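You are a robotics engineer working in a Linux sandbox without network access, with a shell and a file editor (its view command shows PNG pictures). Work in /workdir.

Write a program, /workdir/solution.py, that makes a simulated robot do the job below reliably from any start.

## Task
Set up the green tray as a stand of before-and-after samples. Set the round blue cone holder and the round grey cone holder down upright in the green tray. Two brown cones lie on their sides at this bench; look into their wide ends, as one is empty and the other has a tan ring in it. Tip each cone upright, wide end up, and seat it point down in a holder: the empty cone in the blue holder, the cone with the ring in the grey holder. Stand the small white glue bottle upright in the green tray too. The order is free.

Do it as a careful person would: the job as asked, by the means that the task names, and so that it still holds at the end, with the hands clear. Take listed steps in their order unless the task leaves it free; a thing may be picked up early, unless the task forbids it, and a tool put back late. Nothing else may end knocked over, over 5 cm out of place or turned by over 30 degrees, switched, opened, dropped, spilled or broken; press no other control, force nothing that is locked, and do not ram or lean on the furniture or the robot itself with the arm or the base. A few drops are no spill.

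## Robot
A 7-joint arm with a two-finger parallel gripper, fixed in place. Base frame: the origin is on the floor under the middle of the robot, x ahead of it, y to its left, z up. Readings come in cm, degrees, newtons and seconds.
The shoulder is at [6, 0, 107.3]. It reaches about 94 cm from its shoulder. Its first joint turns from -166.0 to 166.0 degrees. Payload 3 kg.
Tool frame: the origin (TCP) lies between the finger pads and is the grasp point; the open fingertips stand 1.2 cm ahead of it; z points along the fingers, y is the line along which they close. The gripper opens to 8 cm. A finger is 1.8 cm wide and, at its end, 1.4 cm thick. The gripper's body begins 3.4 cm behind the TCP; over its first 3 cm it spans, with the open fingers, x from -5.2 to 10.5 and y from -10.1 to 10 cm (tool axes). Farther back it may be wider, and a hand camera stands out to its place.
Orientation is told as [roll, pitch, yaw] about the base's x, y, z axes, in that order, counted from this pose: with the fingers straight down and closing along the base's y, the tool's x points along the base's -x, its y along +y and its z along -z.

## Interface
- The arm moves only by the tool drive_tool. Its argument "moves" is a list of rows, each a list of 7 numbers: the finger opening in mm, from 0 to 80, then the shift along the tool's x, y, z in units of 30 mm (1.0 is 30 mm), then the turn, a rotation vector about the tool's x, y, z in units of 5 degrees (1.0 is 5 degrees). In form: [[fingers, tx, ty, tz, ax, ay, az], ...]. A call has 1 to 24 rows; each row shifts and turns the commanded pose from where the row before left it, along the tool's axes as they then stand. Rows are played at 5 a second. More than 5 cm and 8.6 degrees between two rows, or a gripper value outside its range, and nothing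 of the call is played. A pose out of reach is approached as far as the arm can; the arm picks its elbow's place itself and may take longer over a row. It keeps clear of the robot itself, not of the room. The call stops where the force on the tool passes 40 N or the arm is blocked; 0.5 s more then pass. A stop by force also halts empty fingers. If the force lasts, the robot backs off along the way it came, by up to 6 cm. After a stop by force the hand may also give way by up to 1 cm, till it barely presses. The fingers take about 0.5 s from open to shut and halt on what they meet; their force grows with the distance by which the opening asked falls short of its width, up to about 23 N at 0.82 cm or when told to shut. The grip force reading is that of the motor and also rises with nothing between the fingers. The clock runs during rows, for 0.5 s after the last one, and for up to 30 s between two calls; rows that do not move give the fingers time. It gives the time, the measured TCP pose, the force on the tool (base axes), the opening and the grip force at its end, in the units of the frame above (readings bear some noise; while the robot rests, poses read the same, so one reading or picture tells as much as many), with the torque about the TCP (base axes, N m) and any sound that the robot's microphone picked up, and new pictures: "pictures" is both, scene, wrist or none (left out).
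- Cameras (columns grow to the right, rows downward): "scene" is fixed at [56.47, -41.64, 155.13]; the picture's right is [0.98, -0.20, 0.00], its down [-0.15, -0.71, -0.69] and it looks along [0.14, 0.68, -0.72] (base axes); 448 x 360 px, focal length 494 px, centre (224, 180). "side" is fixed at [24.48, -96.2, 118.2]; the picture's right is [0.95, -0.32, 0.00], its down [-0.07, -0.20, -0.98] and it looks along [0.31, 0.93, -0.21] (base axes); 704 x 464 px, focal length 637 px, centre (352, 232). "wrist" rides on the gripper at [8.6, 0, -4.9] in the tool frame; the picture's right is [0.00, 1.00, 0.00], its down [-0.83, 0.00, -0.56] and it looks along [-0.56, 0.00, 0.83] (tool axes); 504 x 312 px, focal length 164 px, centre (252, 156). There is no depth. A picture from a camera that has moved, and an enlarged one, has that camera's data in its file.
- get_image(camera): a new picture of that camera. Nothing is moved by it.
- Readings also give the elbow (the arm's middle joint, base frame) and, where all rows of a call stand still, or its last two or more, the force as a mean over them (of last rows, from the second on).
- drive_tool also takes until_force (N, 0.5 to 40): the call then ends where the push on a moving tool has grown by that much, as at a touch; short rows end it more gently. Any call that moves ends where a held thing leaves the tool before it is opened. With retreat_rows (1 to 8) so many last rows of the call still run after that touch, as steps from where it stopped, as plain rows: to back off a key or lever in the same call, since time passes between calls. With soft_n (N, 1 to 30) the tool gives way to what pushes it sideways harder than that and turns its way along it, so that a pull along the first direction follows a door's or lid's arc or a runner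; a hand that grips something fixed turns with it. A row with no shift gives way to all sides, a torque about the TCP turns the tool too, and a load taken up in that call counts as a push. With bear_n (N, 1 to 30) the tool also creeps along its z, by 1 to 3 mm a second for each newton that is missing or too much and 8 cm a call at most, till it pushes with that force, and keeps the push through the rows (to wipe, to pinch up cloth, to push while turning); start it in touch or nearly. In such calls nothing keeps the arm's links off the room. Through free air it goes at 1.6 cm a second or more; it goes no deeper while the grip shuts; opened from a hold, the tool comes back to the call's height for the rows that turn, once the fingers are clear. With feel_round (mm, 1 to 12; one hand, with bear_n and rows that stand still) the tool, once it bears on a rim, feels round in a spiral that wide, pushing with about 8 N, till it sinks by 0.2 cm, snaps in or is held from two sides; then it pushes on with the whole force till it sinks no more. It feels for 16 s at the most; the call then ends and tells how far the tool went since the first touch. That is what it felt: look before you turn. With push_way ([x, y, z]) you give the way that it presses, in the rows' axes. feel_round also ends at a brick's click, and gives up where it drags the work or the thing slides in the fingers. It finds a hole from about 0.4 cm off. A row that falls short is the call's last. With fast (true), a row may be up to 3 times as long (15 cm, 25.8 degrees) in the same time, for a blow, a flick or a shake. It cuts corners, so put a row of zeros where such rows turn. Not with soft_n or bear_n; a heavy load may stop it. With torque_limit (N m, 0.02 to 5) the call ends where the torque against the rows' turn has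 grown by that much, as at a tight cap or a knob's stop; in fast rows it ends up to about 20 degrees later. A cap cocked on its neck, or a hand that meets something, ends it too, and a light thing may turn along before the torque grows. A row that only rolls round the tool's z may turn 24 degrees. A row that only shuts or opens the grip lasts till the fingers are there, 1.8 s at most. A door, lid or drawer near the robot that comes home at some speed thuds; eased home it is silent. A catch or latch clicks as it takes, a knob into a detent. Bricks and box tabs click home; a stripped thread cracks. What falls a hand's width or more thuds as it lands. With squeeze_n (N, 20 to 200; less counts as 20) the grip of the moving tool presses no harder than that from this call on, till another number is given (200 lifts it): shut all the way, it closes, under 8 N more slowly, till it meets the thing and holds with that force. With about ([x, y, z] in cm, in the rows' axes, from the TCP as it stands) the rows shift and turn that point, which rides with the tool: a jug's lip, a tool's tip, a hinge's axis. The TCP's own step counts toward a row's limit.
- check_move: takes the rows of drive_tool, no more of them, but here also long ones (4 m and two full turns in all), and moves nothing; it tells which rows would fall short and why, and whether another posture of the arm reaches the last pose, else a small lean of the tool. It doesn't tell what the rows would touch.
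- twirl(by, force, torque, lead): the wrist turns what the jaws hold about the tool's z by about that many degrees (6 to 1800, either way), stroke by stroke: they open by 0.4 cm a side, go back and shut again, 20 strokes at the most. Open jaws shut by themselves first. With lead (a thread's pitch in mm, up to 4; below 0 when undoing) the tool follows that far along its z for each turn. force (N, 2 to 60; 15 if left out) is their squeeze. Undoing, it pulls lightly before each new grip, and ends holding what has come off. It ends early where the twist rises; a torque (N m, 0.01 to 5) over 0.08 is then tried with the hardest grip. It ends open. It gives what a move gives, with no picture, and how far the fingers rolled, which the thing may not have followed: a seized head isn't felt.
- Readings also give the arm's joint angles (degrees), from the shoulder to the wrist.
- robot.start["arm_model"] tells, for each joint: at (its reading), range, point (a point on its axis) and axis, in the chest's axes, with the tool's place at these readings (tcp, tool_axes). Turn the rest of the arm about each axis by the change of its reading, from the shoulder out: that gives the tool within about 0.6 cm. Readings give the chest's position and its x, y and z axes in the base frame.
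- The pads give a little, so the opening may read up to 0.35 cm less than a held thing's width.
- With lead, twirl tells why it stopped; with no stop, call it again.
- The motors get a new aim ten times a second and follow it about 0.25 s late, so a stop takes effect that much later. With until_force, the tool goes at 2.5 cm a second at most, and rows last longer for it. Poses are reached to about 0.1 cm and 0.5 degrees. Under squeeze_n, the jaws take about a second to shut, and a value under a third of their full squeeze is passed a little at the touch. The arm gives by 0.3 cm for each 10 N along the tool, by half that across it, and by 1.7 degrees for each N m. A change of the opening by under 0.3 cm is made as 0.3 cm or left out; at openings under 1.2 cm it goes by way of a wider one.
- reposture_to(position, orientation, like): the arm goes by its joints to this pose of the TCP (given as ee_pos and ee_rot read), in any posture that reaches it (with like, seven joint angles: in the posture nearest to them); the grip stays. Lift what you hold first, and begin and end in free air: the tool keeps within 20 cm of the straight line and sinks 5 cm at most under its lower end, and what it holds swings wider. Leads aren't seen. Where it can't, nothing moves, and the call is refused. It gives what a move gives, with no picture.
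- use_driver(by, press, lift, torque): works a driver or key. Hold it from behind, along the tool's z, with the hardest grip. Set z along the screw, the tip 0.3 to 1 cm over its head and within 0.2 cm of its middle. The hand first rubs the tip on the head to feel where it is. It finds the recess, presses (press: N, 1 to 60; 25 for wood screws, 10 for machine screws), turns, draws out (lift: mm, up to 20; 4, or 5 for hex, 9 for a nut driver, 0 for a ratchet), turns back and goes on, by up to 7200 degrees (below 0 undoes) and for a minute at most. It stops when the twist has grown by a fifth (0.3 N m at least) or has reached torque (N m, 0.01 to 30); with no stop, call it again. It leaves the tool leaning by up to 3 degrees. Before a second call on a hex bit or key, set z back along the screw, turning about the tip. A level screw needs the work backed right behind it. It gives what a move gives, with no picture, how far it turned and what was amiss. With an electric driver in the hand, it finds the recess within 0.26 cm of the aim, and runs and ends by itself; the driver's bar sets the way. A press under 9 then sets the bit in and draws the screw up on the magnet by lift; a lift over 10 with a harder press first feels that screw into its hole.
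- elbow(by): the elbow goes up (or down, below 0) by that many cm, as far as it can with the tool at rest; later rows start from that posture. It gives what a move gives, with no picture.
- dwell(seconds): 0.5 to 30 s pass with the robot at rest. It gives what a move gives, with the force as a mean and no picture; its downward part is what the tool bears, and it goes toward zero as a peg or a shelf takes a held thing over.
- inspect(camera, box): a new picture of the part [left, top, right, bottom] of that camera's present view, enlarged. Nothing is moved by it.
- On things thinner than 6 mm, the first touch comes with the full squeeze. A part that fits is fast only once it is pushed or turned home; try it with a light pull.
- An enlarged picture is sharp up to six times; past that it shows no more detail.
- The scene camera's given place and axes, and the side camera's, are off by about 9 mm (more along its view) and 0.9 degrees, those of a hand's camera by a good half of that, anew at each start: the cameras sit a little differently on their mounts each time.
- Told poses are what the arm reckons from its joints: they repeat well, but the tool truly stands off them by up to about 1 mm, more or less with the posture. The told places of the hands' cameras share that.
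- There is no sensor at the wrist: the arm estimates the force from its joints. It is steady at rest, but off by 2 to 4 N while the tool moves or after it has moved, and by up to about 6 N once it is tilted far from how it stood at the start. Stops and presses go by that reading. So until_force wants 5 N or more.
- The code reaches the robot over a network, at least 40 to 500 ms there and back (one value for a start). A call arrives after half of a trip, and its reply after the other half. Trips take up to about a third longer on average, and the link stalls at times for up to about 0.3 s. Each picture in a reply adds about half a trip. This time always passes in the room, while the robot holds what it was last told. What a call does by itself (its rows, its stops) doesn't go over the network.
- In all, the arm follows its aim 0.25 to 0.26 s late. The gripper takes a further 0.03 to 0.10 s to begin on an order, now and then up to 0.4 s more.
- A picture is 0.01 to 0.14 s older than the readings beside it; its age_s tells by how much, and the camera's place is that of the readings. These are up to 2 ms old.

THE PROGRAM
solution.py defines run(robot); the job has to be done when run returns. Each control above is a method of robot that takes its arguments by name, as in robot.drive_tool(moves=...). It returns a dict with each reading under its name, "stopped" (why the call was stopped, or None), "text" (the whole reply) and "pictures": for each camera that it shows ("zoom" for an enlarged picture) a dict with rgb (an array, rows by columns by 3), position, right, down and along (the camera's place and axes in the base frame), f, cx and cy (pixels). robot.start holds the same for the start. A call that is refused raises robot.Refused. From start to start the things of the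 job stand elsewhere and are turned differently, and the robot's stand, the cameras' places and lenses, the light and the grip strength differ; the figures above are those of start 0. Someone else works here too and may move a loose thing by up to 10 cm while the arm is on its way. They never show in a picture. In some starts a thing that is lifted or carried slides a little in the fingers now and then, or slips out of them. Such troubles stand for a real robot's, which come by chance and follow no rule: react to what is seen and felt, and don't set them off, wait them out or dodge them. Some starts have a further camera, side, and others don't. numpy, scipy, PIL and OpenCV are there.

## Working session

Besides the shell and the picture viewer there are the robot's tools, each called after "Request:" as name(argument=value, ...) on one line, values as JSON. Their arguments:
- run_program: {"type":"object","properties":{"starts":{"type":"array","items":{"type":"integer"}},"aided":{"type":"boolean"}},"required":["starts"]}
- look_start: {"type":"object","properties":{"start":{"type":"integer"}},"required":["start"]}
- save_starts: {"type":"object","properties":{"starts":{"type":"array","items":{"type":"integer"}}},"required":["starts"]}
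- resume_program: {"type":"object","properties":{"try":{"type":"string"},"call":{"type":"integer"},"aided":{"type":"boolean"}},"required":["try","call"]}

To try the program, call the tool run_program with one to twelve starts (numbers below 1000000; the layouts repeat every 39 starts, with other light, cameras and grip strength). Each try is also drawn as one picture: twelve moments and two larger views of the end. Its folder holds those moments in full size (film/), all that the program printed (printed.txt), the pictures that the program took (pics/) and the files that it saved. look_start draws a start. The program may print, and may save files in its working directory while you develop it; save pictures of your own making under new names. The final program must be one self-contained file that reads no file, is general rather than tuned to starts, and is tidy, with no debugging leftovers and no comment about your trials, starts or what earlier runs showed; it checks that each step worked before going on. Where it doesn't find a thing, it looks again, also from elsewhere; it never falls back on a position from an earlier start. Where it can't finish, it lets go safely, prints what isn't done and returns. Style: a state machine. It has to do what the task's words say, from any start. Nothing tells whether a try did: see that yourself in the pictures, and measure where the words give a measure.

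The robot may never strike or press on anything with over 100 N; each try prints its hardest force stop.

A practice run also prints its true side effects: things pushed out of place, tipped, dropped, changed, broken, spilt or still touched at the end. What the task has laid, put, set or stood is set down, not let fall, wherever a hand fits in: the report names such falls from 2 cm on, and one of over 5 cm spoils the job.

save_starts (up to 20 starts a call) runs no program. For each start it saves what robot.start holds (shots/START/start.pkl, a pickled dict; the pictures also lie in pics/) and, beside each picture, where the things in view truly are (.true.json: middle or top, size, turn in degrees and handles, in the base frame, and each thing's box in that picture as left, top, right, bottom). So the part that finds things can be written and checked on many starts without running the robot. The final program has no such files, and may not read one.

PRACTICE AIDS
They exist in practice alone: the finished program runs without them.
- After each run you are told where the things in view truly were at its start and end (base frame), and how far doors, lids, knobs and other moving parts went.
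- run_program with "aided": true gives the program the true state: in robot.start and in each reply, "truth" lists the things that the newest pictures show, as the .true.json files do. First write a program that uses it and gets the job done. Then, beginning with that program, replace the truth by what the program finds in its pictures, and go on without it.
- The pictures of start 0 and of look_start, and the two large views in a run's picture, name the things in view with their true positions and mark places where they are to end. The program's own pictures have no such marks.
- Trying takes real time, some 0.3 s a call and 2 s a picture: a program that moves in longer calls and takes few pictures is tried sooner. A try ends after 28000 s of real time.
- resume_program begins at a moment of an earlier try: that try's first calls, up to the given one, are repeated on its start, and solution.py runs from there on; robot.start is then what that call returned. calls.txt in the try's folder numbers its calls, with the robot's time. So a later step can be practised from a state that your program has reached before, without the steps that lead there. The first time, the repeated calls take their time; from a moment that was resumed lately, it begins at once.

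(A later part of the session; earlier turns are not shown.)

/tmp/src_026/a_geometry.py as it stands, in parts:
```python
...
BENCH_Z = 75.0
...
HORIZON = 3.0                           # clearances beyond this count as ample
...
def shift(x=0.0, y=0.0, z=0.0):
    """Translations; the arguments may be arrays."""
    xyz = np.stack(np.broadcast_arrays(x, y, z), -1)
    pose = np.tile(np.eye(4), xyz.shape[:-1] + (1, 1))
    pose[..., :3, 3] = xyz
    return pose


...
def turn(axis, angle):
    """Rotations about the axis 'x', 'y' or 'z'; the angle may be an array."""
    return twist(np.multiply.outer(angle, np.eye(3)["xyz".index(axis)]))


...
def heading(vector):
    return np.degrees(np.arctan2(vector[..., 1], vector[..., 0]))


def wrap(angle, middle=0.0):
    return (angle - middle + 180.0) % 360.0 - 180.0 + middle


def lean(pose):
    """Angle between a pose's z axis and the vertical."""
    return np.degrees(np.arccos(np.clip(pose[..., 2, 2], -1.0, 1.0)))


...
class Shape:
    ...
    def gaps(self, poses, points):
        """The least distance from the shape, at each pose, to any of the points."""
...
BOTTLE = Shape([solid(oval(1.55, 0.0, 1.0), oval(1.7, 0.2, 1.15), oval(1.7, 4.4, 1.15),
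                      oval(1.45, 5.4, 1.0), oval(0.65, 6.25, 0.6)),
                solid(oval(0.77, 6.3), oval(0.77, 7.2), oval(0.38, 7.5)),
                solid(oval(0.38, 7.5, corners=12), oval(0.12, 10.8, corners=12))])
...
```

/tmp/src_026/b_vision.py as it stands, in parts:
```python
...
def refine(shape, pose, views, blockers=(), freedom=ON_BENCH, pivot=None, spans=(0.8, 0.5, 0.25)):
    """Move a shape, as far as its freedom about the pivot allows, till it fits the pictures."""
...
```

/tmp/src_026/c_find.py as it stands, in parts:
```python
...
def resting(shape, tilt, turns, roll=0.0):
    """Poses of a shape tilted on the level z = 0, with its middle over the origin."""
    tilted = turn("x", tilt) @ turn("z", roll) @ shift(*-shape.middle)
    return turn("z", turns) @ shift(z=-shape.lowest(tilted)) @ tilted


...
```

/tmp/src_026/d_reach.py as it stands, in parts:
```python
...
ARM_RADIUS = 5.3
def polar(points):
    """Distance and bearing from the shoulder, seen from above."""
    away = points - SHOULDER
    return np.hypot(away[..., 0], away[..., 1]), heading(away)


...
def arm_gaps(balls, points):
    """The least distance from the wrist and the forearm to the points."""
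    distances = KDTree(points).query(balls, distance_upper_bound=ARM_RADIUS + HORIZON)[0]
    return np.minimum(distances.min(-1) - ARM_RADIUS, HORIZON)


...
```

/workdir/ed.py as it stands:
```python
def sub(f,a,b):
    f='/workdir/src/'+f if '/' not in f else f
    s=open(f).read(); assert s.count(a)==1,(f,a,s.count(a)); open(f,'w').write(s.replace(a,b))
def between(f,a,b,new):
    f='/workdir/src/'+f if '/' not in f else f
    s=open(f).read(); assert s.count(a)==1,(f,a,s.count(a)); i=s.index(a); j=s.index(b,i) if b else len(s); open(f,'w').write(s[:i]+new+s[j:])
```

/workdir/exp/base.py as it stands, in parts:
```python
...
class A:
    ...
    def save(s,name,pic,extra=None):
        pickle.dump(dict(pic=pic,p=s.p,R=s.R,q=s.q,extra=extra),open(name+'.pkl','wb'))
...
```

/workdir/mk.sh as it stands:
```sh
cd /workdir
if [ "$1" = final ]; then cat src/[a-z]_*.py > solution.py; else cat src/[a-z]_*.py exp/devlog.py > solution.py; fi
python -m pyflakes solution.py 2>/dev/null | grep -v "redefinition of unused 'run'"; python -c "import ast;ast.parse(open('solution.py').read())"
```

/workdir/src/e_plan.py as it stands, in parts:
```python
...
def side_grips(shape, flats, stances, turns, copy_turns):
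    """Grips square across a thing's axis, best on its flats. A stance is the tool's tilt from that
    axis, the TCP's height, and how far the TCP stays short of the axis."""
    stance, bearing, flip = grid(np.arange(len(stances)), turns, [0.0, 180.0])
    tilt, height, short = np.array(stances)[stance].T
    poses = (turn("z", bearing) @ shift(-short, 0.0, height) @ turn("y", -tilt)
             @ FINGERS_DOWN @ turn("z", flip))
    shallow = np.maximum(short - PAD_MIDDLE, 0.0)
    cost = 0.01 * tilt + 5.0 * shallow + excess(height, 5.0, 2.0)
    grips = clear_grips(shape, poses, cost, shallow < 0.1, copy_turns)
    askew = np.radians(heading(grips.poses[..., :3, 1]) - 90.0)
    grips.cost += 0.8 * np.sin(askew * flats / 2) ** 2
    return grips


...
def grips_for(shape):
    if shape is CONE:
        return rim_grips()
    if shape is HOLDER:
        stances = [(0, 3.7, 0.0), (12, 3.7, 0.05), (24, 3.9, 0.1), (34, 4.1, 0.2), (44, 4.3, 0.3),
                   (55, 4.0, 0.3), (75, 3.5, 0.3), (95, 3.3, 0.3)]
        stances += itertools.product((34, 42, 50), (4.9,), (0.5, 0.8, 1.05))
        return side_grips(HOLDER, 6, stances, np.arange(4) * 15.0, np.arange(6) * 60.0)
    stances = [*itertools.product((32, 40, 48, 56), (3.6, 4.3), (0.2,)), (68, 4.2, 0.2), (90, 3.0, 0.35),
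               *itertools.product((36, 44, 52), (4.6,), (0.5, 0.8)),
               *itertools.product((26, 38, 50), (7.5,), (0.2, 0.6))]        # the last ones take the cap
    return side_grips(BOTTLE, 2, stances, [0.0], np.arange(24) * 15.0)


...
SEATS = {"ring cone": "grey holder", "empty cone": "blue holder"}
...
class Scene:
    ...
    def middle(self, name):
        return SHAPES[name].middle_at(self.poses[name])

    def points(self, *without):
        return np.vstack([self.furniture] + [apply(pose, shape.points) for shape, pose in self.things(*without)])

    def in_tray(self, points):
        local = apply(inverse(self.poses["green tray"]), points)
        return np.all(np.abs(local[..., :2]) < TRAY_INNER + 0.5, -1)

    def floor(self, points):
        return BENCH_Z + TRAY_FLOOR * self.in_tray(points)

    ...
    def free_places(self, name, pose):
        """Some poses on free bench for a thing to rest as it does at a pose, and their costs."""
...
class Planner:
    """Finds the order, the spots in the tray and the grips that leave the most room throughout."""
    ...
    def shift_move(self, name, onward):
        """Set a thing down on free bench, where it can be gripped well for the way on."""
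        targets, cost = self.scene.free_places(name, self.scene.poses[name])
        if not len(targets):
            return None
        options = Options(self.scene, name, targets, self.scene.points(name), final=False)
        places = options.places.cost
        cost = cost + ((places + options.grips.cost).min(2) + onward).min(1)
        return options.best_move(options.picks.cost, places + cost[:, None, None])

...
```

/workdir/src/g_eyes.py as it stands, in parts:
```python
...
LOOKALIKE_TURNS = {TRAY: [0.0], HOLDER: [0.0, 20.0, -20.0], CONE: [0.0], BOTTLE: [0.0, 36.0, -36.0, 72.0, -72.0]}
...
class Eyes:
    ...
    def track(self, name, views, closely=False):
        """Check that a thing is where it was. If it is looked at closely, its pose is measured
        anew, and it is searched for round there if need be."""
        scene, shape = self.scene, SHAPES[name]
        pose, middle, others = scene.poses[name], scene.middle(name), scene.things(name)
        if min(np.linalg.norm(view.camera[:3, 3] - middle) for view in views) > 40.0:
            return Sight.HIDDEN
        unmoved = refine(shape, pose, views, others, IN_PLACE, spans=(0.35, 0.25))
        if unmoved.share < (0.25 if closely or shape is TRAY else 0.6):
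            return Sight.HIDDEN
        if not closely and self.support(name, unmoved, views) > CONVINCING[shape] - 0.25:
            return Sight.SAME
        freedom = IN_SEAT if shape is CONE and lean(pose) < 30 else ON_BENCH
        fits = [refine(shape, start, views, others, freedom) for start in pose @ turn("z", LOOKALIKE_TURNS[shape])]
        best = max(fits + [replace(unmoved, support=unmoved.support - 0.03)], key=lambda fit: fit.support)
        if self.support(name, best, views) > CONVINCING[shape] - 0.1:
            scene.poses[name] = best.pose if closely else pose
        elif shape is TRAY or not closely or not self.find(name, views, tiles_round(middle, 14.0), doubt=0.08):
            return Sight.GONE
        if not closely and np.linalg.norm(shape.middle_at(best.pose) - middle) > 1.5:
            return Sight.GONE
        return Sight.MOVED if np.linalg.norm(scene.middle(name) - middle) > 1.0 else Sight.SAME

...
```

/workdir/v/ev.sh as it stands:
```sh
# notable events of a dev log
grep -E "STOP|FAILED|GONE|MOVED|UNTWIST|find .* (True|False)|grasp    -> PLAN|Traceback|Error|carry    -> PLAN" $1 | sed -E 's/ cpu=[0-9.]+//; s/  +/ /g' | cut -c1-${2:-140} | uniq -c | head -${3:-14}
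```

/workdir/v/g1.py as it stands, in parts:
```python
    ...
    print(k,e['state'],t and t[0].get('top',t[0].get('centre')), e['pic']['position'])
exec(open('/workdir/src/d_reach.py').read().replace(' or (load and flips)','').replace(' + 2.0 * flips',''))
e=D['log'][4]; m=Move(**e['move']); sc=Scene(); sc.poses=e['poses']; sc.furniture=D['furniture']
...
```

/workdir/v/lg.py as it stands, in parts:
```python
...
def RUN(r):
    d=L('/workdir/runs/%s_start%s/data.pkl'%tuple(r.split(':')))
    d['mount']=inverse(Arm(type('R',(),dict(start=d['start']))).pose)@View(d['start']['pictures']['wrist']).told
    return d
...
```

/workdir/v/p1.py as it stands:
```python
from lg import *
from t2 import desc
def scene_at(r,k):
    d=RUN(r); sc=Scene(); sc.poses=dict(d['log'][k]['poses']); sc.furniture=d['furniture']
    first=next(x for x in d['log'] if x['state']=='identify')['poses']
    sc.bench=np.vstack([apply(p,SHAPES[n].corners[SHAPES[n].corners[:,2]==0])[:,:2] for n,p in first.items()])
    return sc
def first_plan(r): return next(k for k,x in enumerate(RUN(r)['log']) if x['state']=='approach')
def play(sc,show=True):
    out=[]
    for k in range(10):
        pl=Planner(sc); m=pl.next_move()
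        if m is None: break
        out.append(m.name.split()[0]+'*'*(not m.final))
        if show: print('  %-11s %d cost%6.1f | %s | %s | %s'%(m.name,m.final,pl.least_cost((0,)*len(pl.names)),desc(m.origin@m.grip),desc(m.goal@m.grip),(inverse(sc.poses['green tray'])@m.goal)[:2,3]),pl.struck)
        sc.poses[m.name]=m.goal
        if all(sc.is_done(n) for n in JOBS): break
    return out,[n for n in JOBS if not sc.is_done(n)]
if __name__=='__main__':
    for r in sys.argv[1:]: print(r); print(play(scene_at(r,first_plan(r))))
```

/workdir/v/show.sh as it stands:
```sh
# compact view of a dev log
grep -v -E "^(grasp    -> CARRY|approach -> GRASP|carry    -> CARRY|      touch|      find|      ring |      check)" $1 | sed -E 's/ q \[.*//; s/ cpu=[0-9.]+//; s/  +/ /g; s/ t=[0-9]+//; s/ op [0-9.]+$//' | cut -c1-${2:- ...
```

Request:
run_program(starts=[2,3], aided=true)

```text
start 2: the program ran to its end; ended at 314 s after 181 calls; force stops 0; side effects: glue tipped; picture: runs/032_start2/film.png
truly, at the start (base frame, cm): cone holder middle [37.1, 75.2, 77.6], turned 98.0 degrees; green packing tray top [13.0, 66.0, 75.4], turned 0.0 degrees; cone holder middle [33.0, 56.0, 77.6], turned 0.0 degrees; brown cone middle [45.2, 54.6, 76.8], turned 75.0 degrees; blue cone holder top [37.1, 75.2, 75.5], turned 98.0 degrees; finished cone middle [7.6, 58.7, 77.2], turned 175.0 degrees; grey cone holder top [33.0, 56.0, 75.5], turned 0.0 degrees; glue bottle middle [48.7, 64.5, 80.4], turned -42.0 degrees; black backpack middle [-14.2, 74.6, 82.5], turned 0.0 degrees; green packing tray middle [13.0, 66.0, 77.5], turned 0.0 degrees; backpack strap middle [-11.2, 48.6, 67.6]; drill quill middle [-42.0, 63.0, 102.0], slid to -0.0 (shut 0.0, open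 4.6); drill chuck middle [-42.0, 63.0, 95.0], turned to 0.0 degrees (shut 0.0, open 360.0)
truly, at the end (base frame, cm): cone holder middle [15.3, 74.0, 78.0], turned 90.0 degrees; green packing tray top [15.9, 65.8, 75.4], turned 4.0 degrees; cone holder middle [23.9, 58.5, 78.0], turned 144.0 degrees; brown cone middle [15.3, 74.0, 80.8], turned -150.0 degrees; blue cone holder top [15.3, 74.0, 75.9], turned 90.0 degrees; finished cone middle [23.9, 58.5, 80.8], turned -96.0 degrees; grey cone holder top [23.9, 58.5, 75.9], turned 144.0 degrees; glue bottle middle [8.7, 71.6, 76.4], turned 13.0 degrees; drill switch middle [-42.0, 57.8, 106.4], turned to -12.0 degrees (shut -12.0, open 12.0); drill feed lever middle [-35.3, 68.7, 111.5], turned to -0.0 degrees (shut 0.0, open 75.0); drill quill middle [-42.0, 63.0, 102.0], slid to -0.0 (shut 0.0, open 4.6); drill chuck middle [-42.0, 63.0, 95.0], turned to 0.0 degrees (shut 0.0, open 360.0); black backpack middle [-14.2, 74.6, 82.5], turned 0.0 degrees; backpack strap middle [-11.2, 48.6, 67.6]; backpack strap middle [-19.7, 48.5, 64.6]
truly, parts that move: drill quill slides from 0 (shut) to 46 (open) mm: -0 at the start, -0 to -0 on the way, -0 at the end; drill chuck turns from 0 (shut) to 360 (open) degrees: 0 at the start, 0 to 0 on the way, 0 at the end; drill feed lever turns from 0 (shut) to 75 (open) degrees: -0 at the start, -0 to -0 on the way, -0 at the end; drill switch turns from -12 (shut) to 12 (open) degrees: -12 at the start, -12 to -12 on the way, -12 at the end
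The glue bottle slipped out of the fingers.
The ring cone is not to be found.
Not in place: ring cone, glue bottle

start 3: the program ran to its end; ended at 254 s after 141 calls; force stops 1, the hardest at 40 N; side effects: glue tipped; picture: runs/032_start3/film.png
truly, at the start (base frame, cm): cone holder middle [83.9, 21.8, 77.6], turned -107.0 degrees; green packing tray top [55.9, 37.5, 75.4], turned -45.0 degrees; cone holder middle [61.4, 16.5, 77.6], turned -32.0 degrees; brown cone middle [70.6, 6.6, 76.8], turned 30.0 degrees; blue cone holder top [83.9, 21.8, 75.5], turned -107.0 degrees; finished cone middle [46.9, 36.1, 77.2], turned 130.0 degrees; grey cone holder top [61.4, 16.5, 75.5], turned -32.0 degrees; glue bottle middle [93.5, 11.5, 80.4], turned 81.0 degrees; backpack strap middle [26.4, 42.3, 67.6]; backpack strap middle [20.3, 48.2, 64.6]; black backpack middle [42.7, 62.8, 82.5], turned -45.0 degrees; drill quill middle [14.8, 74.2, 102.0], slid to -0.0 (shut 0.0, open 4.6); drill chuck middle [14.8, 74.2, 95.0], turned to 0.0 degrees (shut 0.0, open 360.0); drill feed lever middle [23.6, 73.5, 111.5], turned to -0.0 degrees (shut 0.0, open 75.0); green packing tray middle [55.9, 37.5, 77.5], turned -45.0 degrees
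truly, at the end (base frame, cm): cone holder middle [61.6, 43.3, 78.0], turned -82.0 degrees; green packing tray top [55.9, 37.5, 75.4], turned -45.0 degrees; cone holder middle [54.2, 27.6, 78.0], turned -91.0 degrees; brown cone middle [61.6, 43.3, 80.8], turned 98.0 degrees; blue cone holder top [61.6, 43.3, 75.9], turned -82.0 degrees; finished cone middle [54.2, 27.6, 80.8], turned -151.0 degrees; glue bottle middle [59.1, 27.7, 76.5], turned -19.0 degrees; green packing tray middle [55.9, 37.5, 77.5], turned -45.0 degrees; black backpack middle [42.7, 62.8, 82.5], turned -45.0 degrees; tied cable coil middle [67.5, 61.9, 75.8], turned -105.0 degrees; orange box middle [81.8, 67.7, 117.0], turned -39.0 degrees; marker pen middle [71.9, 75.4, 115.4], turned -49.0 degrees; blue label box middle [89.1, 61.5, 115.9], turned -39.0 degrees; marker pen middle [96.4, 50.4, 115.4], turned -42.0 degrees
truly, parts that move: drill quill slides from 0 (shut) to 46 (open) mm: -0 at the start, -0 to -0 on the way, -0 at the end; drill chuck turns from 0 (shut) to 360 (open) degrees: 0 at the start, 0 to 0 on the way, 0 at the end; drill feed lever turns from 0 (shut) to 75 (open) degrees: -0 at the start, -0 to -0 on the way, -0 at the end
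The glue bottle slipped out of the fingers.
Not in place: glue bottle
```

```bash
cd /workdir && for s in 2 3; do echo == $s; sed -E 's/ q \[.*//; s/ cpu=[0-9.]+//; s/  +/ /g; s/ t=[0-9]+//' runs/032_start$s/dev.txt | grep -v -E "^ (green|grey|blue|ring|empty) [a-z]+ \[" | awk '/^plan.*glue/{p=1} p' | cut -c1-135 | head -42; done; python - <<'EOF'
from PIL import Image
a=[Image.open('/workdir/runs/032_start%d/film.png'%s).crop((640,600,1280,1000)) for s in (2,3)]
m=Image.new('RGB',(1280,400)); m.paste(a[0],(0,0)); m.paste(a[1],(640,0)); m.save('/workdir/pics/m.png')
EOF
```

```text
== 2
plan -> APPROACH pic=24 glue bottle final=1 | r77.3 a56 z82.5 tilt26 to69 | r66.0 a88 z82.9 tilt26 to90
approach -> GRASP pic=25 glue err [ 0.14 -0.03 0. ] yaw -1 tilt 0/0 op 7.99
grasp -> CARRY pic=26 op 1.43
carry -> CARRY pic=27 glue err [ 0.13 -0.23 0.03] yaw -23 tilt 0/0 op 1.43
 slid 0.50 0.5
carry -> PLACE pic=28 glue err [-0.17 -0.03 -0.03] yaw -22 tilt 1/0 op 1.43
place -> PLAN pic=28 op 7.99
plan -> SEARCH pic=28 glue bottle final=1 | r77.3 a56 z82.5 tilt26 to69 | r66.1 a88 z83.0 tilt26 to101
 find glue bottle True glue err [0.12 0.1 0.15] yaw 1 tilt 90/91
search -> PLAN pic=30 [-0.25 0.13 0.95 -0.16 -0.28 -0.14] 2744
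 glue bottle [ 8.82 71.7 76.55] glue err [0.12 0.1 0.15] yaw 1 tilt 90/91
plan -> APPROACH pic=30 empty cone final=1 | r68.5 a51 z79.4 tilt45 to92 | r73.3 a84 z85.9 tilt32 to3
approach -> GRASP pic=31 empty err [ 0.08 -0. -0.05] yaw -0 tilt 71/71 op 7.99
grasp -> CARRY pic=32 op 6.97
carry -> CARRY pic=33 empty err [0.04 0.02 0.1 ] yaw -0 tilt 71/71 op 6.97
 find blue holder True blue err [ 0.1 -0.06 0. ] yaw -1 tilt 0/0
 track blue holder MOVED blue err [ 0.1 -0.06 0. ] yaw -1 tilt 0/0
carry -> CARRY pic=34 empty err [ 0.03 -0.05 0.02] yaw 0 tilt 0/0 op 6.97
carry -> PLACE pic=35 empty err [ 0.08 -0.01 0.04] yaw 0 tilt 0/0 op 6.97
 touch z=85.96 [0.9, 0.6, 1.3]
place -> PLAN pic=36 empty err [ 0.2 -0.08 -0.03] yaw -0 tilt 0/0 op 7.97
plan -> REVIEW pic=36 
 find ring cone False 
 track ring cone GONE ring err [-4.82 -0.59 -0.07] yaw -7 tilt 0/1
review -> PLAN pic=38 [-0.25 0.13 0.95 -0.16 -0.28 -0.14] 2744
 glue bottle [ 8.83 71.71 76.55] glue err [0.13 0.11 0.15] yaw 1 tilt 90/91
plan -> SEARCH pic=38 
 find ring cone False 
 find ring cone False 
 find ring cone False 
 find ring cone False 
search -> PLAN pic=53 [-0.25 0.13 0.95 -0.16 -0.28 -0.14] 2744
 glue bottle [ 8.83 71.71 76.55] glue err [0.13 0.11 0.15] yaw 1 tilt 90/91
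plan -> LEAVE pic=53 
leave -> None pic=53 
== 3
plan -> APPROACH pic=19 glue bottle final=1 | r88.1 a7 z82.5 tilt38 to-14 | r63.5 a32 z82.9 tilt38 to-135
approach -> GRASP pic=20 glue err [0.01 0.04 0. ] yaw -7 tilt 0/0 op 8.00
grasp -> CARRY pic=21 op 1.40
carry -> CARRY pic=22 glue err [-0.62 0.12 -0.02] yaw 14 tilt 0/3 op 1.40
 slid 0.64 2.0
carry -> PLACE pic=23 glue err [ 0.03 0.22 -0.58] yaw 14 tilt 2/3 op 1.40
 STOP stopped in row 5: the force on the tool passed its limit at 40 N (the readings are from after the stop); the commanded pose is no
place -> PLAN pic=23 op 8.00
plan -> SEARCH pic=23 glue bottle final=1 | r88.0 a8 z82.5 tilt38 to-14 | r63.8 a32 z83.5 tilt40 to-133
 find glue bottle False 
 find glue bottle True glue err [-0.03 -0.08 0.05] yaw 0 tilt 90/91
search -> PLAN pic=27 [ 0.43 0.35 0.5 0.02 0.32 -0.3 ] 2023
 glue bottle [59.07 27.62 76.55] glue err [-0.03 -0.08 0.05] yaw 0 tilt 90/91
plan -> APPROACH pic=27 blue holder final=1 | r80.8 a16 z78.7 tilt12 to-2 | r70.4 a38 z79.1 tilt12 to0
approach -> GRASP pic=28 blue err [-0.12 -0.03 0. ] yaw -2 tilt 0/0 op 8.00
grasp -> CARRY pic=29 op 5.20
carry -> CARRY pic=30 blue err [-0.09 0.02 0. ] yaw 1 tilt 0/0 op 5.20
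carry -> PLACE pic=31 blue err [-0.1 -0.08 0.01] yaw 0 tilt 0/0 op 5.20
 touch z=79.08 [-0.4, -0.9, -0.8]
place -> PLAN pic=32 blue err [-0.05 -0.06 0. ] yaw 0 tilt 0/0 op 8.00
plan -> APPROACH pic=32 empty cone final=1 | r66.3 a2 z79.4 tilt39 to87 | r69.3 a38 z85.9 tilt40 to0
approach -> GRASP pic=33 empty err [ 0.01 0.03 -0.05] yaw -0 tilt 71/71 op 8.00
grasp -> CARRY pic=34 op 6.99
carry -> CARRY pic=35 empty err [-0.01 0. -0.03] yaw -0 tilt 71/72 op 6.99
carry -> PLACE pic=36 empty err [-0.03 -0.05 0.01] yaw -0 tilt 0/0 op 6.99
 touch z=85.87 [-0.2, 2.3, 2.7]
place -> PLAN pic=37 empty err [-0.09 -0.03 -0.06] yaw 2 tilt 0/0 op 8.00
plan -> REVIEW pic=37 
review -> PLAN pic=39 [ 0.43 0.35 0.5 0.02 0.32 -0.3 ] 2023
 glue bottle [59.01 27.6 76.55] glue err [-0.09 -0.1 0.05] yaw -2 tilt 90/91
plan -> LEAVE pic=39 
leave -> None pic=39 
```

View /workdir/pics/m.png

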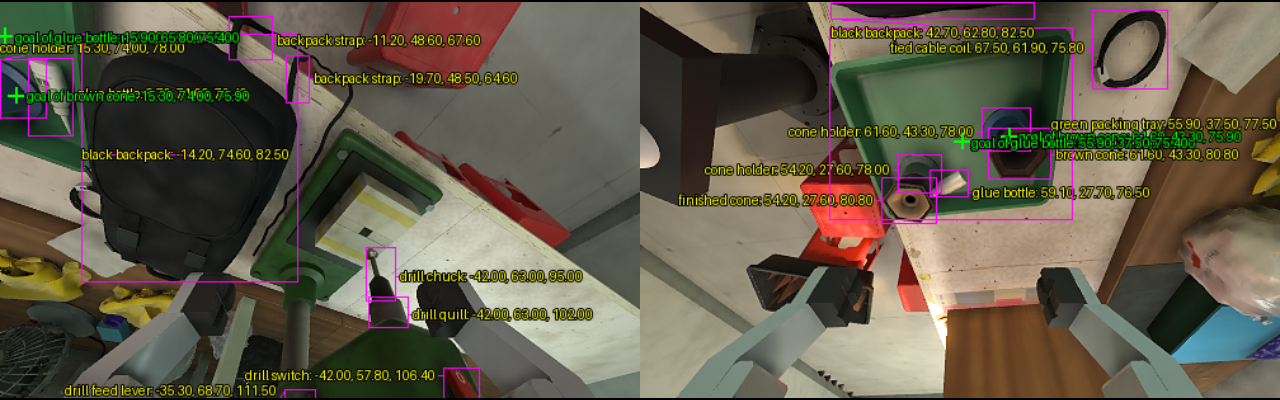

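```bash
cd /workdir && export OMP_NUM_THREADS=1 OPENBLAS_NUM_THREADS=1; bash mk.sh; cat > v/p9.py <<'EOF'
from p1 import *
rng=np.random.default_rng(int(sys.argv[1])); res=[]
for r in sys.argv[2:]:
    d=RUN(r); k=next(k for k,x in enumerate(d['log']) if x['state']=='approach' and x['move']['name']=='glue bottle')
    for i in range(7):
        sc=scene_at(r,k); o=sc.poses['glue bottle'][:3,3]; t=sc.middle('green tray')
        while True:
            f=rng.uniform(0,1.05); p=o+(t-o)*f+rng.normal(0,2,3); p[2]=sc.floor(p[None])[0]
            pose=shift(*p)@resting(BOTTLE,90.0,rng.uniform(0,360))
            if BOTTLE.gaps(pose[None],sc.points('glue bottle'))[0]>0.2: break
        sc.poses['glue bottle']=pose; it=sc.in_tray(p[None])[0]
        pk=Planner(sc).options['glue bottle'].picks.cost.min()
        print(r,'tray' if it else 'bench','r%.0f hd%.0f pick %.1f'%(polar(p)[0],wrap(heading(pose[:3,2])-polar(p)[1]),pk),play(sc,False),flush=True)
EOF
cd v; (timeout 550 python p9.py 1 031:315 031:119 > /tmp/a.txt 2>&1 &  timeout 550 python p9.py 2 031:322 025:54 > /tmp/b.txt 2>&1; wait); cat /tmp/a.txt /tmp/b.txt
```

```text
031:315 bench r74 hd1 pick inf (['blue', 'empty'], ['glue bottle'])
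031:315 bench r74 hd-99 pick 5.7 (['blue', 'empty'], ['glue bottle'])
031:315 bench r73 hd-14 pick 8.3 (['blue', 'empty'], ['glue bottle'])
031:315 tray r67 hd-135 pick inf (['blue', 'empty'], ['glue bottle'])
031:315 tray r63 hd-102 pick 6.4 (['blue', 'empty'], ['glue bottle'])
031:315 bench r66 hd-173 pick inf (['blue', 'empty'], ['glue bottle'])
031:315 bench r72 hd-176 pick inf (['blue', 'empty'], ['glue bottle'])
031:119 bench r76 hd19 pick 5.6 (['empty'], ['glue bottle'])
031:119 bench r73 hd147 pick 5.7 (['empty'], ['glue bottle'])
031:119 bench r72 hd-168 pick 6.1 (['empty'], ['glue bottle'])
031:119 bench r75 hd64 pick 5.5 (['empty'], ['glue bottle'])
031:119 bench r77 hd173 pick 5.4 (['empty'], ['glue bottle'])
031:119 bench r76 hd-33 pick 5.7 (['empty'], ['glue bottle'])
031:119 bench r70 hd-67 pick 5.6 (['empty'], ['glue bottle'])
031:322 bench r81 hd63 pick 6.7 (['empty'], ['glue bottle'])
031:322 bench r76 hd-10 pick inf (['empty'], ['glue bottle'])
031:322 bench r81 hd-40 pick 6.1 (['empty'], ['glue bottle'])
031:322 tray r70 hd-133 pick inf (['empty'], ['glue bottle'])
031:322 bench r85 hd81 pick inf (['empty'], ['glue bottle'])
031:322 bench r80 hd0 pick 7.1 (['empty'], ['glue bottle'])
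031:322 bench r82 hd-142 pick 6.1 (['empty'], ['glue bottle'])
025:54 bench r73 hd93 pick 5.4 (['empty'], ['glue bottle'])
025:54 tray r63 hd-116 pick inf (['empty'], ['glue bottle'])
025:54 bench r77 hd71 pick inf (['empty'], ['glue bottle'])
025:54 bench r78 hd21 pick 6.3 (['empty'], ['glue bottle'])
025:54 bench r73 hd-28 pick 5.7 (['empty'], ['glue bottle'])
025:54 bench r65 hd180 pick 5.9 (['empty'], ['glue bottle'])
025:54 bench r64 hd-175 pick inf (['empty'], ['glue bottle'])
```

```bash
cd /workdir && export OMP_NUM_THREADS=1 OPENBLAS_NUM_THREADS=1; python - <<'EOF'
from ed import *
sub('e_plan.py','shallow < 0.1, copy_turns','shallow < 0.2, copy_turns')
between('e_plan.py','    stances = [*itertools.product((32, 40, 48, 56)','    return side_grips(BOTTLE','''    stances = [*itertools.product((32, 40, 48, 56), (3.6, 4.3), (0.2,)), (68, 4.2, 0.2), (90, 3.0, 0.35),
               *itertools.product((42, 50, 58), (4.0,), (0.47,)),           # for a bottle that lies
               *itertools.product((36, 44, 52), (4.6,), (0.5, 0.8)),        # for one at the end of reach
               *itertools.product((26, 38, 50), (7.5,), (0.2, 0.6))]        # on its cap
''')
EOF
bash mk.sh; cd v; (timeout 550 python p9.py 1 031:315 031:119 > /tmp/a.txt 2>&1 &  timeout 550 python p9.py 2 031:322 025:54 > /tmp/b.txt 2>&1; wait); cat /tmp/a.txt /tmp/b.txt
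```

```text
031:315 bench r74 hd1 pick inf (['blue', 'empty'], ['glue bottle'])
031:315 bench r74 hd-99 pick 5.7 (['blue', 'empty'], ['glue bottle'])
031:315 bench r73 hd-14 pick 8.3 (['blue', 'empty'], ['glue bottle'])
031:315 tray r67 hd-135 pick inf (['blue', 'empty'], ['glue bottle'])
031:315 tray r63 hd-102 pick 6.4 (['blue', 'empty'], ['glue bottle'])
031:315 bench r66 hd-173 pick inf (['blue', 'empty'], ['glue bottle'])
031:315 bench r72 hd-176 pick inf (['blue', 'empty'], ['glue bottle'])
031:119 bench r76 hd19 pick 5.6 (['empty'], ['glue bottle'])
031:119 bench r73 hd147 pick 5.7 (['empty'], ['glue bottle'])
031:119 bench r72 hd-168 pick 6.1 (['empty'], ['glue bottle'])
031:119 bench r75 hd64 pick 5.5 (['empty'], ['glue bottle'])
031:119 bench r77 hd173 pick 5.4 (['empty'], ['glue bottle'])
031:119 bench r76 hd-33 pick 5.7 (['empty'], ['glue bottle'])
031:119 bench r70 hd-67 pick 5.6 (['empty'], ['glue bottle'])
031:322 bench r81 hd63 pick 6.7 (['empty'], ['glue bottle'])
031:322 bench r76 hd-10 pick inf (['empty'], ['glue bottle'])
031:322 bench r81 hd-40 pick 6.1 (['empty'], ['glue bottle'])
031:322 tray r70 hd-133 pick inf (['empty'], ['glue bottle'])
031:322 bench r85 hd81 pick inf (['empty'], ['glue bottle'])
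031:322 bench r80 hd0 pick 7.1 (['empty'], ['glue bottle'])
031:322 bench r82 hd-142 pick 6.1 (['empty'], ['glue bottle'])
025:54 bench r73 hd93 pick 5.4 (['empty'], ['glue bottle'])
025:54 tray r63 hd-116 pick inf (['empty'], ['glue bottle'])
025:54 bench r77 hd71 pick inf (['empty'], ['glue bottle'])
025:54 bench r78 hd21 pick 6.3 (['empty'], ['glue bottle'])
025:54 bench r73 hd-28 pick 5.7 (['empty'], ['glue bottle'])
025:54 bench r65 hd180 pick 5.9 (['empty'], ['glue bottle'])
025:54 bench r64 hd-175 pick inf (['empty'], ['glue bottle'])
```

```bash
cd /workdir && export OMP_NUM_THREADS=1 OPENBLAS_NUM_THREADS=1; python - <<'EOF'
from ed import *
sub('e_plan.py','''(0.2,)), (68, 4.2, 0.2), (90, 3.0, 0.35),
               *itertools.product((42, 50, 58), (4.0,), (0.47,)),           # for a bottle that lies
''','''(0.2,)), (68, 4.2, 0.2),
               (63, 4.4, 0.47), (72, 4.6, 0.47), (90, 3.0, 0.35),           # for a bottle that lies
''')
sub('e_plan.py','''        """Set a thing down on free bench, where it can be gripped well for the way on."""
        targets, cost = self.scene.free_places(name, self.scene.poses[name])
''','''        """Lay a cone or stand another thing on free bench, where it can be gripped well for the way on."""
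        pose = self.scene.poses[name]
        targets, cost = self.scene.free_places(name, pose if name in SEATS or lean(pose) < 10 else shift(*pose[:3, 3]))
''')
sub('g_eyes.py','''        fits = [refine(shape, start, views, others, freedom) for start in pose @ turn("z", LOOKALIKE_TURNS[shape])]
''','''        starts = pose @ turn("z", LOOKALIKE_TURNS[shape] if lean(pose) < 30 else [0.0])
        fits = [refine(shape, start, views, others, freedom) for start in starts]
''')
EOF
bash mk.sh; cd v; (timeout 550 python p9.py 1 031:315 031:119 > /tmp/a.txt 2>&1 &  timeout 550 python p9.py 2 031:322 025:54 > /tmp/b.txt 2>&1; wait); cat /tmp/a.txt /tmp/b.txt | sed "s/[][']//g"
```

```text
031:315 bench r74 hd1 pick inf (blue, empty, glue bottle)
031:315 bench r74 hd-99 pick 5.7 (blue, glue*, glue, empty, )
031:315 bench r73 hd-14 pick 8.3 (blue, empty, glue bottle)
031:315 tray r67 hd-135 pick inf (blue, empty, glue bottle)
031:315 tray r63 hd-102 pick 6.4 (blue, empty, glue bottle)
031:315 bench r66 hd-173 pick inf (blue, empty, glue bottle)
031:315 bench r72 hd-176 pick inf (blue, empty, glue bottle)
031:119 bench r76 hd19 pick 5.6 (empty, glue bottle)
031:119 bench r73 hd147 pick 5.7 (glue*, glue, empty, )
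031:119 bench r72 hd-168 pick 6.1 (glue*, glue, empty, )
031:119 bench r75 hd64 pick 5.5 (glue*, glue, empty, )
031:119 bench r77 hd173 pick 5.4 (empty, glue*, glue, )
031:119 bench r76 hd-33 pick 5.7 (empty, glue bottle)
031:119 bench r70 hd-67 pick 5.6 (glue*, glue, empty, )
031:322 bench r81 hd63 pick 6.7 (empty, glue bottle)
031:322 bench r76 hd-10 pick inf (empty, glue bottle)
031:322 bench r81 hd-40 pick 6.1 (empty, glue bottle)
031:322 tray r70 hd-133 pick inf (empty, glue bottle)
031:322 bench r85 hd81 pick inf (empty, glue bottle)
031:322 bench r80 hd0 pick 7.1 (empty, glue bottle)
031:322 bench r82 hd-142 pick 6.1 (glue*, glue, empty, )
025:54 bench r73 hd93 pick 5.4 (empty, glue*, glue, )
025:54 tray r63 hd-116 pick inf (empty, glue bottle)
025:54 bench r77 hd71 pick inf (empty, glue bottle)
025:54 bench r78 hd21 pick 6.3 (empty, glue bottle)
025:54 bench r73 hd-28 pick 5.7 (empty, glue bottle)
025:54 bench r65 hd180 pick 5.9 (empty, glue bottle)
025:54 bench r64 hd-175 pick inf (empty, glue bottle)
```

```bash
cd /workdir && export OMP_NUM_THREADS=1 OPENBLAS_NUM_THREADS=1; python - <<'EOF'
from ed import *
sub('e_plan.py','''(0.2,)), (68, 4.2, 0.2),
               (63, 4.4, 0.47), (72, 4.6, 0.47), (90, 3.0, 0.35),           # for a bottle that lies
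''','''(0.2,)),
               (63, 4.4, 0.47), (72, 4.6, 0.47), (80, 7.2, 0.45),           # for a bottle that lies
''')
sub('d_reach.py','''    """The least distance from the wrist and the forearm to the points."""
    distances = KDTree(points).query(balls, distance_upper_bound=ARM_RADIUS + HORIZON)[0]
    return np.minimum(distances.min(-1) - ARM_RADIUS, HORIZON)
''','''    """The least distance from the wrist and the forearm to the points and to the bench."""
    distances = KDTree(points).query(balls, distance_upper_bound=ARM_RADIUS + HORIZON)[0]
    return np.minimum(np.minimum(distances, balls[..., 2] - BENCH_Z).min(-1) - ARM_RADIUS, HORIZON)
''')
sub('e_plan.py','''        targets, cost = self.scene.free_places(name, pose if name in SEATS or lean(pose) < 10 else shift(*pose[:3, 3]))
''','''        if name not in SEATS and lean(pose) > 10:
            pose = shift(*pose[:3, 3])
        targets, cost = self.scene.free_places(name, pose)
''')
EOF
bash mk.sh; cd v; (timeout 550 python p9.py 1 031:315 031:119 > /tmp/a.txt 2>&1 &  timeout 550 python p9.py 2 031:322 025:54 > /tmp/b.txt 2>&1; wait); cat /tmp/a.txt /tmp/b.txt | sed "s/[][']//g" | awk '{print $2,$3,$4,$6, ($0 ~ /glue bottle/ ? "NO" : "ok")}' | paste - - - - | column -t; cat p5.py | head -30
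```

```text
from p1 import *
r=sys.argv[1]
for k in map(int,sys.argv[2:]):
    sc=scene_at(r,k); pl=Planner(sc); st=(0,)*len(pl.names)
    print(k,[(round(float(c),1),n,t,d) for c,n,t,d in sorted(pl.steps(st))[:5]])
    for n in pl.open:
        p,q=pl.costs(n,st); print('  ',n,'picks',p.min(),'places',q.min((1,2)))
    m=pl.next_move(); print('  ->',m and m.name,pl.struck)bash: column: command not found
```

```bash
cd /workdir && cat /tmp/a.txt /tmp/b.txt | sed "s/[][']//g" | awk '{print $2,$3,$4,$6, ($0 ~ /glue bottle/ ? "NO" : "ok")}' | paste - - - -; ls v | tr '\n' ' '
```

```text
bench r74 hd1 inf NO	bench r74 hd-99 5.7 ok	bench r73 hd-14 inf NO	tray r67 hd-135 inf NO
tray r63 hd-102 inf NO	bench r66 hd-173 inf NO	bench r72 hd-176 inf NO	bench r76 hd19 inf NO
bench r73 hd147 6.4 ok	bench r72 hd-168 8.4 ok	bench r75 hd64 6.2 ok	bench r77 hd173 5.4 ok
bench r76 hd-33 inf NO	bench r70 hd-67 5.7 ok	bench r81 hd63 inf NO	bench r76 hd-10 inf NO
bench r81 hd-40 inf NO	tray r70 hd-133 inf NO	bench r85 hd81 inf NO	bench r80 hd0 inf NO
bench r82 hd-142 6.1 ok	bench r73 hd93 5.4 ok	tray r63 hd-116 inf NO	bench r77 hd71 inf NO
bench r78 hd21 inf NO	bench r73 hd-28 7.4 ok	bench r65 hd180 inf NO	bench r64 hd-175 inf NO
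a.png all.sh b.png c1.py c2.py c3.py c4.py c5.py c6.py c7.py d1.py d2.py e1.pkl e1.py e2.py ev.sh f1.py f10.py f2.py f3.py f4.py f5.py f6.py f7.py f8.pkl f8.py f9.py found39.pkl found40.pkl found41.pkl found42.pkl found43.pkl found44.pkl found45.pkl found46.pkl found47.pkl found48.pkl found49.pkl found50.pkl found53.pkl found56.pkl found61.pkl found63.pkl found64.pkl found66.pkl found68.pkl found69.pkl found70.pkl found73.pkl found78.pkl found84.pkl g1.py g2.py g3.py lg.py m1.py o1.txt o2.txt p1.py p2.py p3.py p4.py p5.py p6.py p7.py p8.py p9.py s1.py s2.py s3.py s4.py s5.py scenes0.png scenes1.png scenes2.png scenes3.png show.sh sides.png t1.py t2.py t3.py 
```

```bash
cd /workdir; ls; ls v; cat mk.sh; wc -l src/*.py; ls runs 2>/dev/null | tail -20
```

```text
data.py
dev.py
ed.py
exp
mk.sh
mkr.sh
pics
runs
shots
solution.py
src
start0
tools.py
v
a.png
all.sh
b.png
c1.py
c2.py
c3.py
c4.py
c5.py
c6.py
c7.py
d1.py
d2.py
e1.pkl
e1.py
e2.py
ev.sh
f1.py
f10.py
f2.py
f3.py
f4.py
f5.py
f6.py
f7.py
f8.pkl
f8.py
f9.py
found39.pkl
found40.pkl
found41.pkl
found42.pkl
found43.pkl
found44.pkl
found45.pkl
found46.pkl
found47.pkl
found48.pkl
found49.pkl
found50.pkl
found53.pkl
found56.pkl
found61.pkl
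found63.pkl
found64.pkl
found66.pkl
found68.pkl
found69.pkl
found70.pkl
found73.pkl
found78.pkl
found84.pkl
g1.py
g2.py
g3.py
lg.py
m1.py
o1.txt
o2.txt
p1.py
p2.py
p3.py
p4.py
p5.py
p6.py
p7.py
p8.py
p9.py
s1.py
s2.py
s3.py
s4.py
s5.py
scenes0.png
scenes1.png
scenes2.png
scenes3.png
show.sh
sides.png
t1.py
t2.py
t3.py
cd /workdir
if [ "$1" = final ]; then cat src/[a-z]_*.py > solution.py; else cat src/[a-z]_*.py exp/devlog.py > solution.py; fi
python -m pyflakes solution.py 2>/dev/null | grep -v "redefinition of unused 'run'"; python -c "import ast;ast.parse(open('solution.py').read())"
  254 src/a_geometry.py
  263 src/b_vision.py
  118 src/c_find.py
  201 src/d_reach.py
  372 src/e_plan.py
   93 src/f_arm.py
  123 src/g_eyes.py
  351 src/h_job.py
 1775 total
026_start313
026_start314
026_start315
026_start316
026_start317
026_start318
026_start319
026_start320
026_start321
026_start322
026_start323
027_start315
028_start315
029_start315
030_start315
031_start119
031_start315
031_start322
032_start2
032_start3
```

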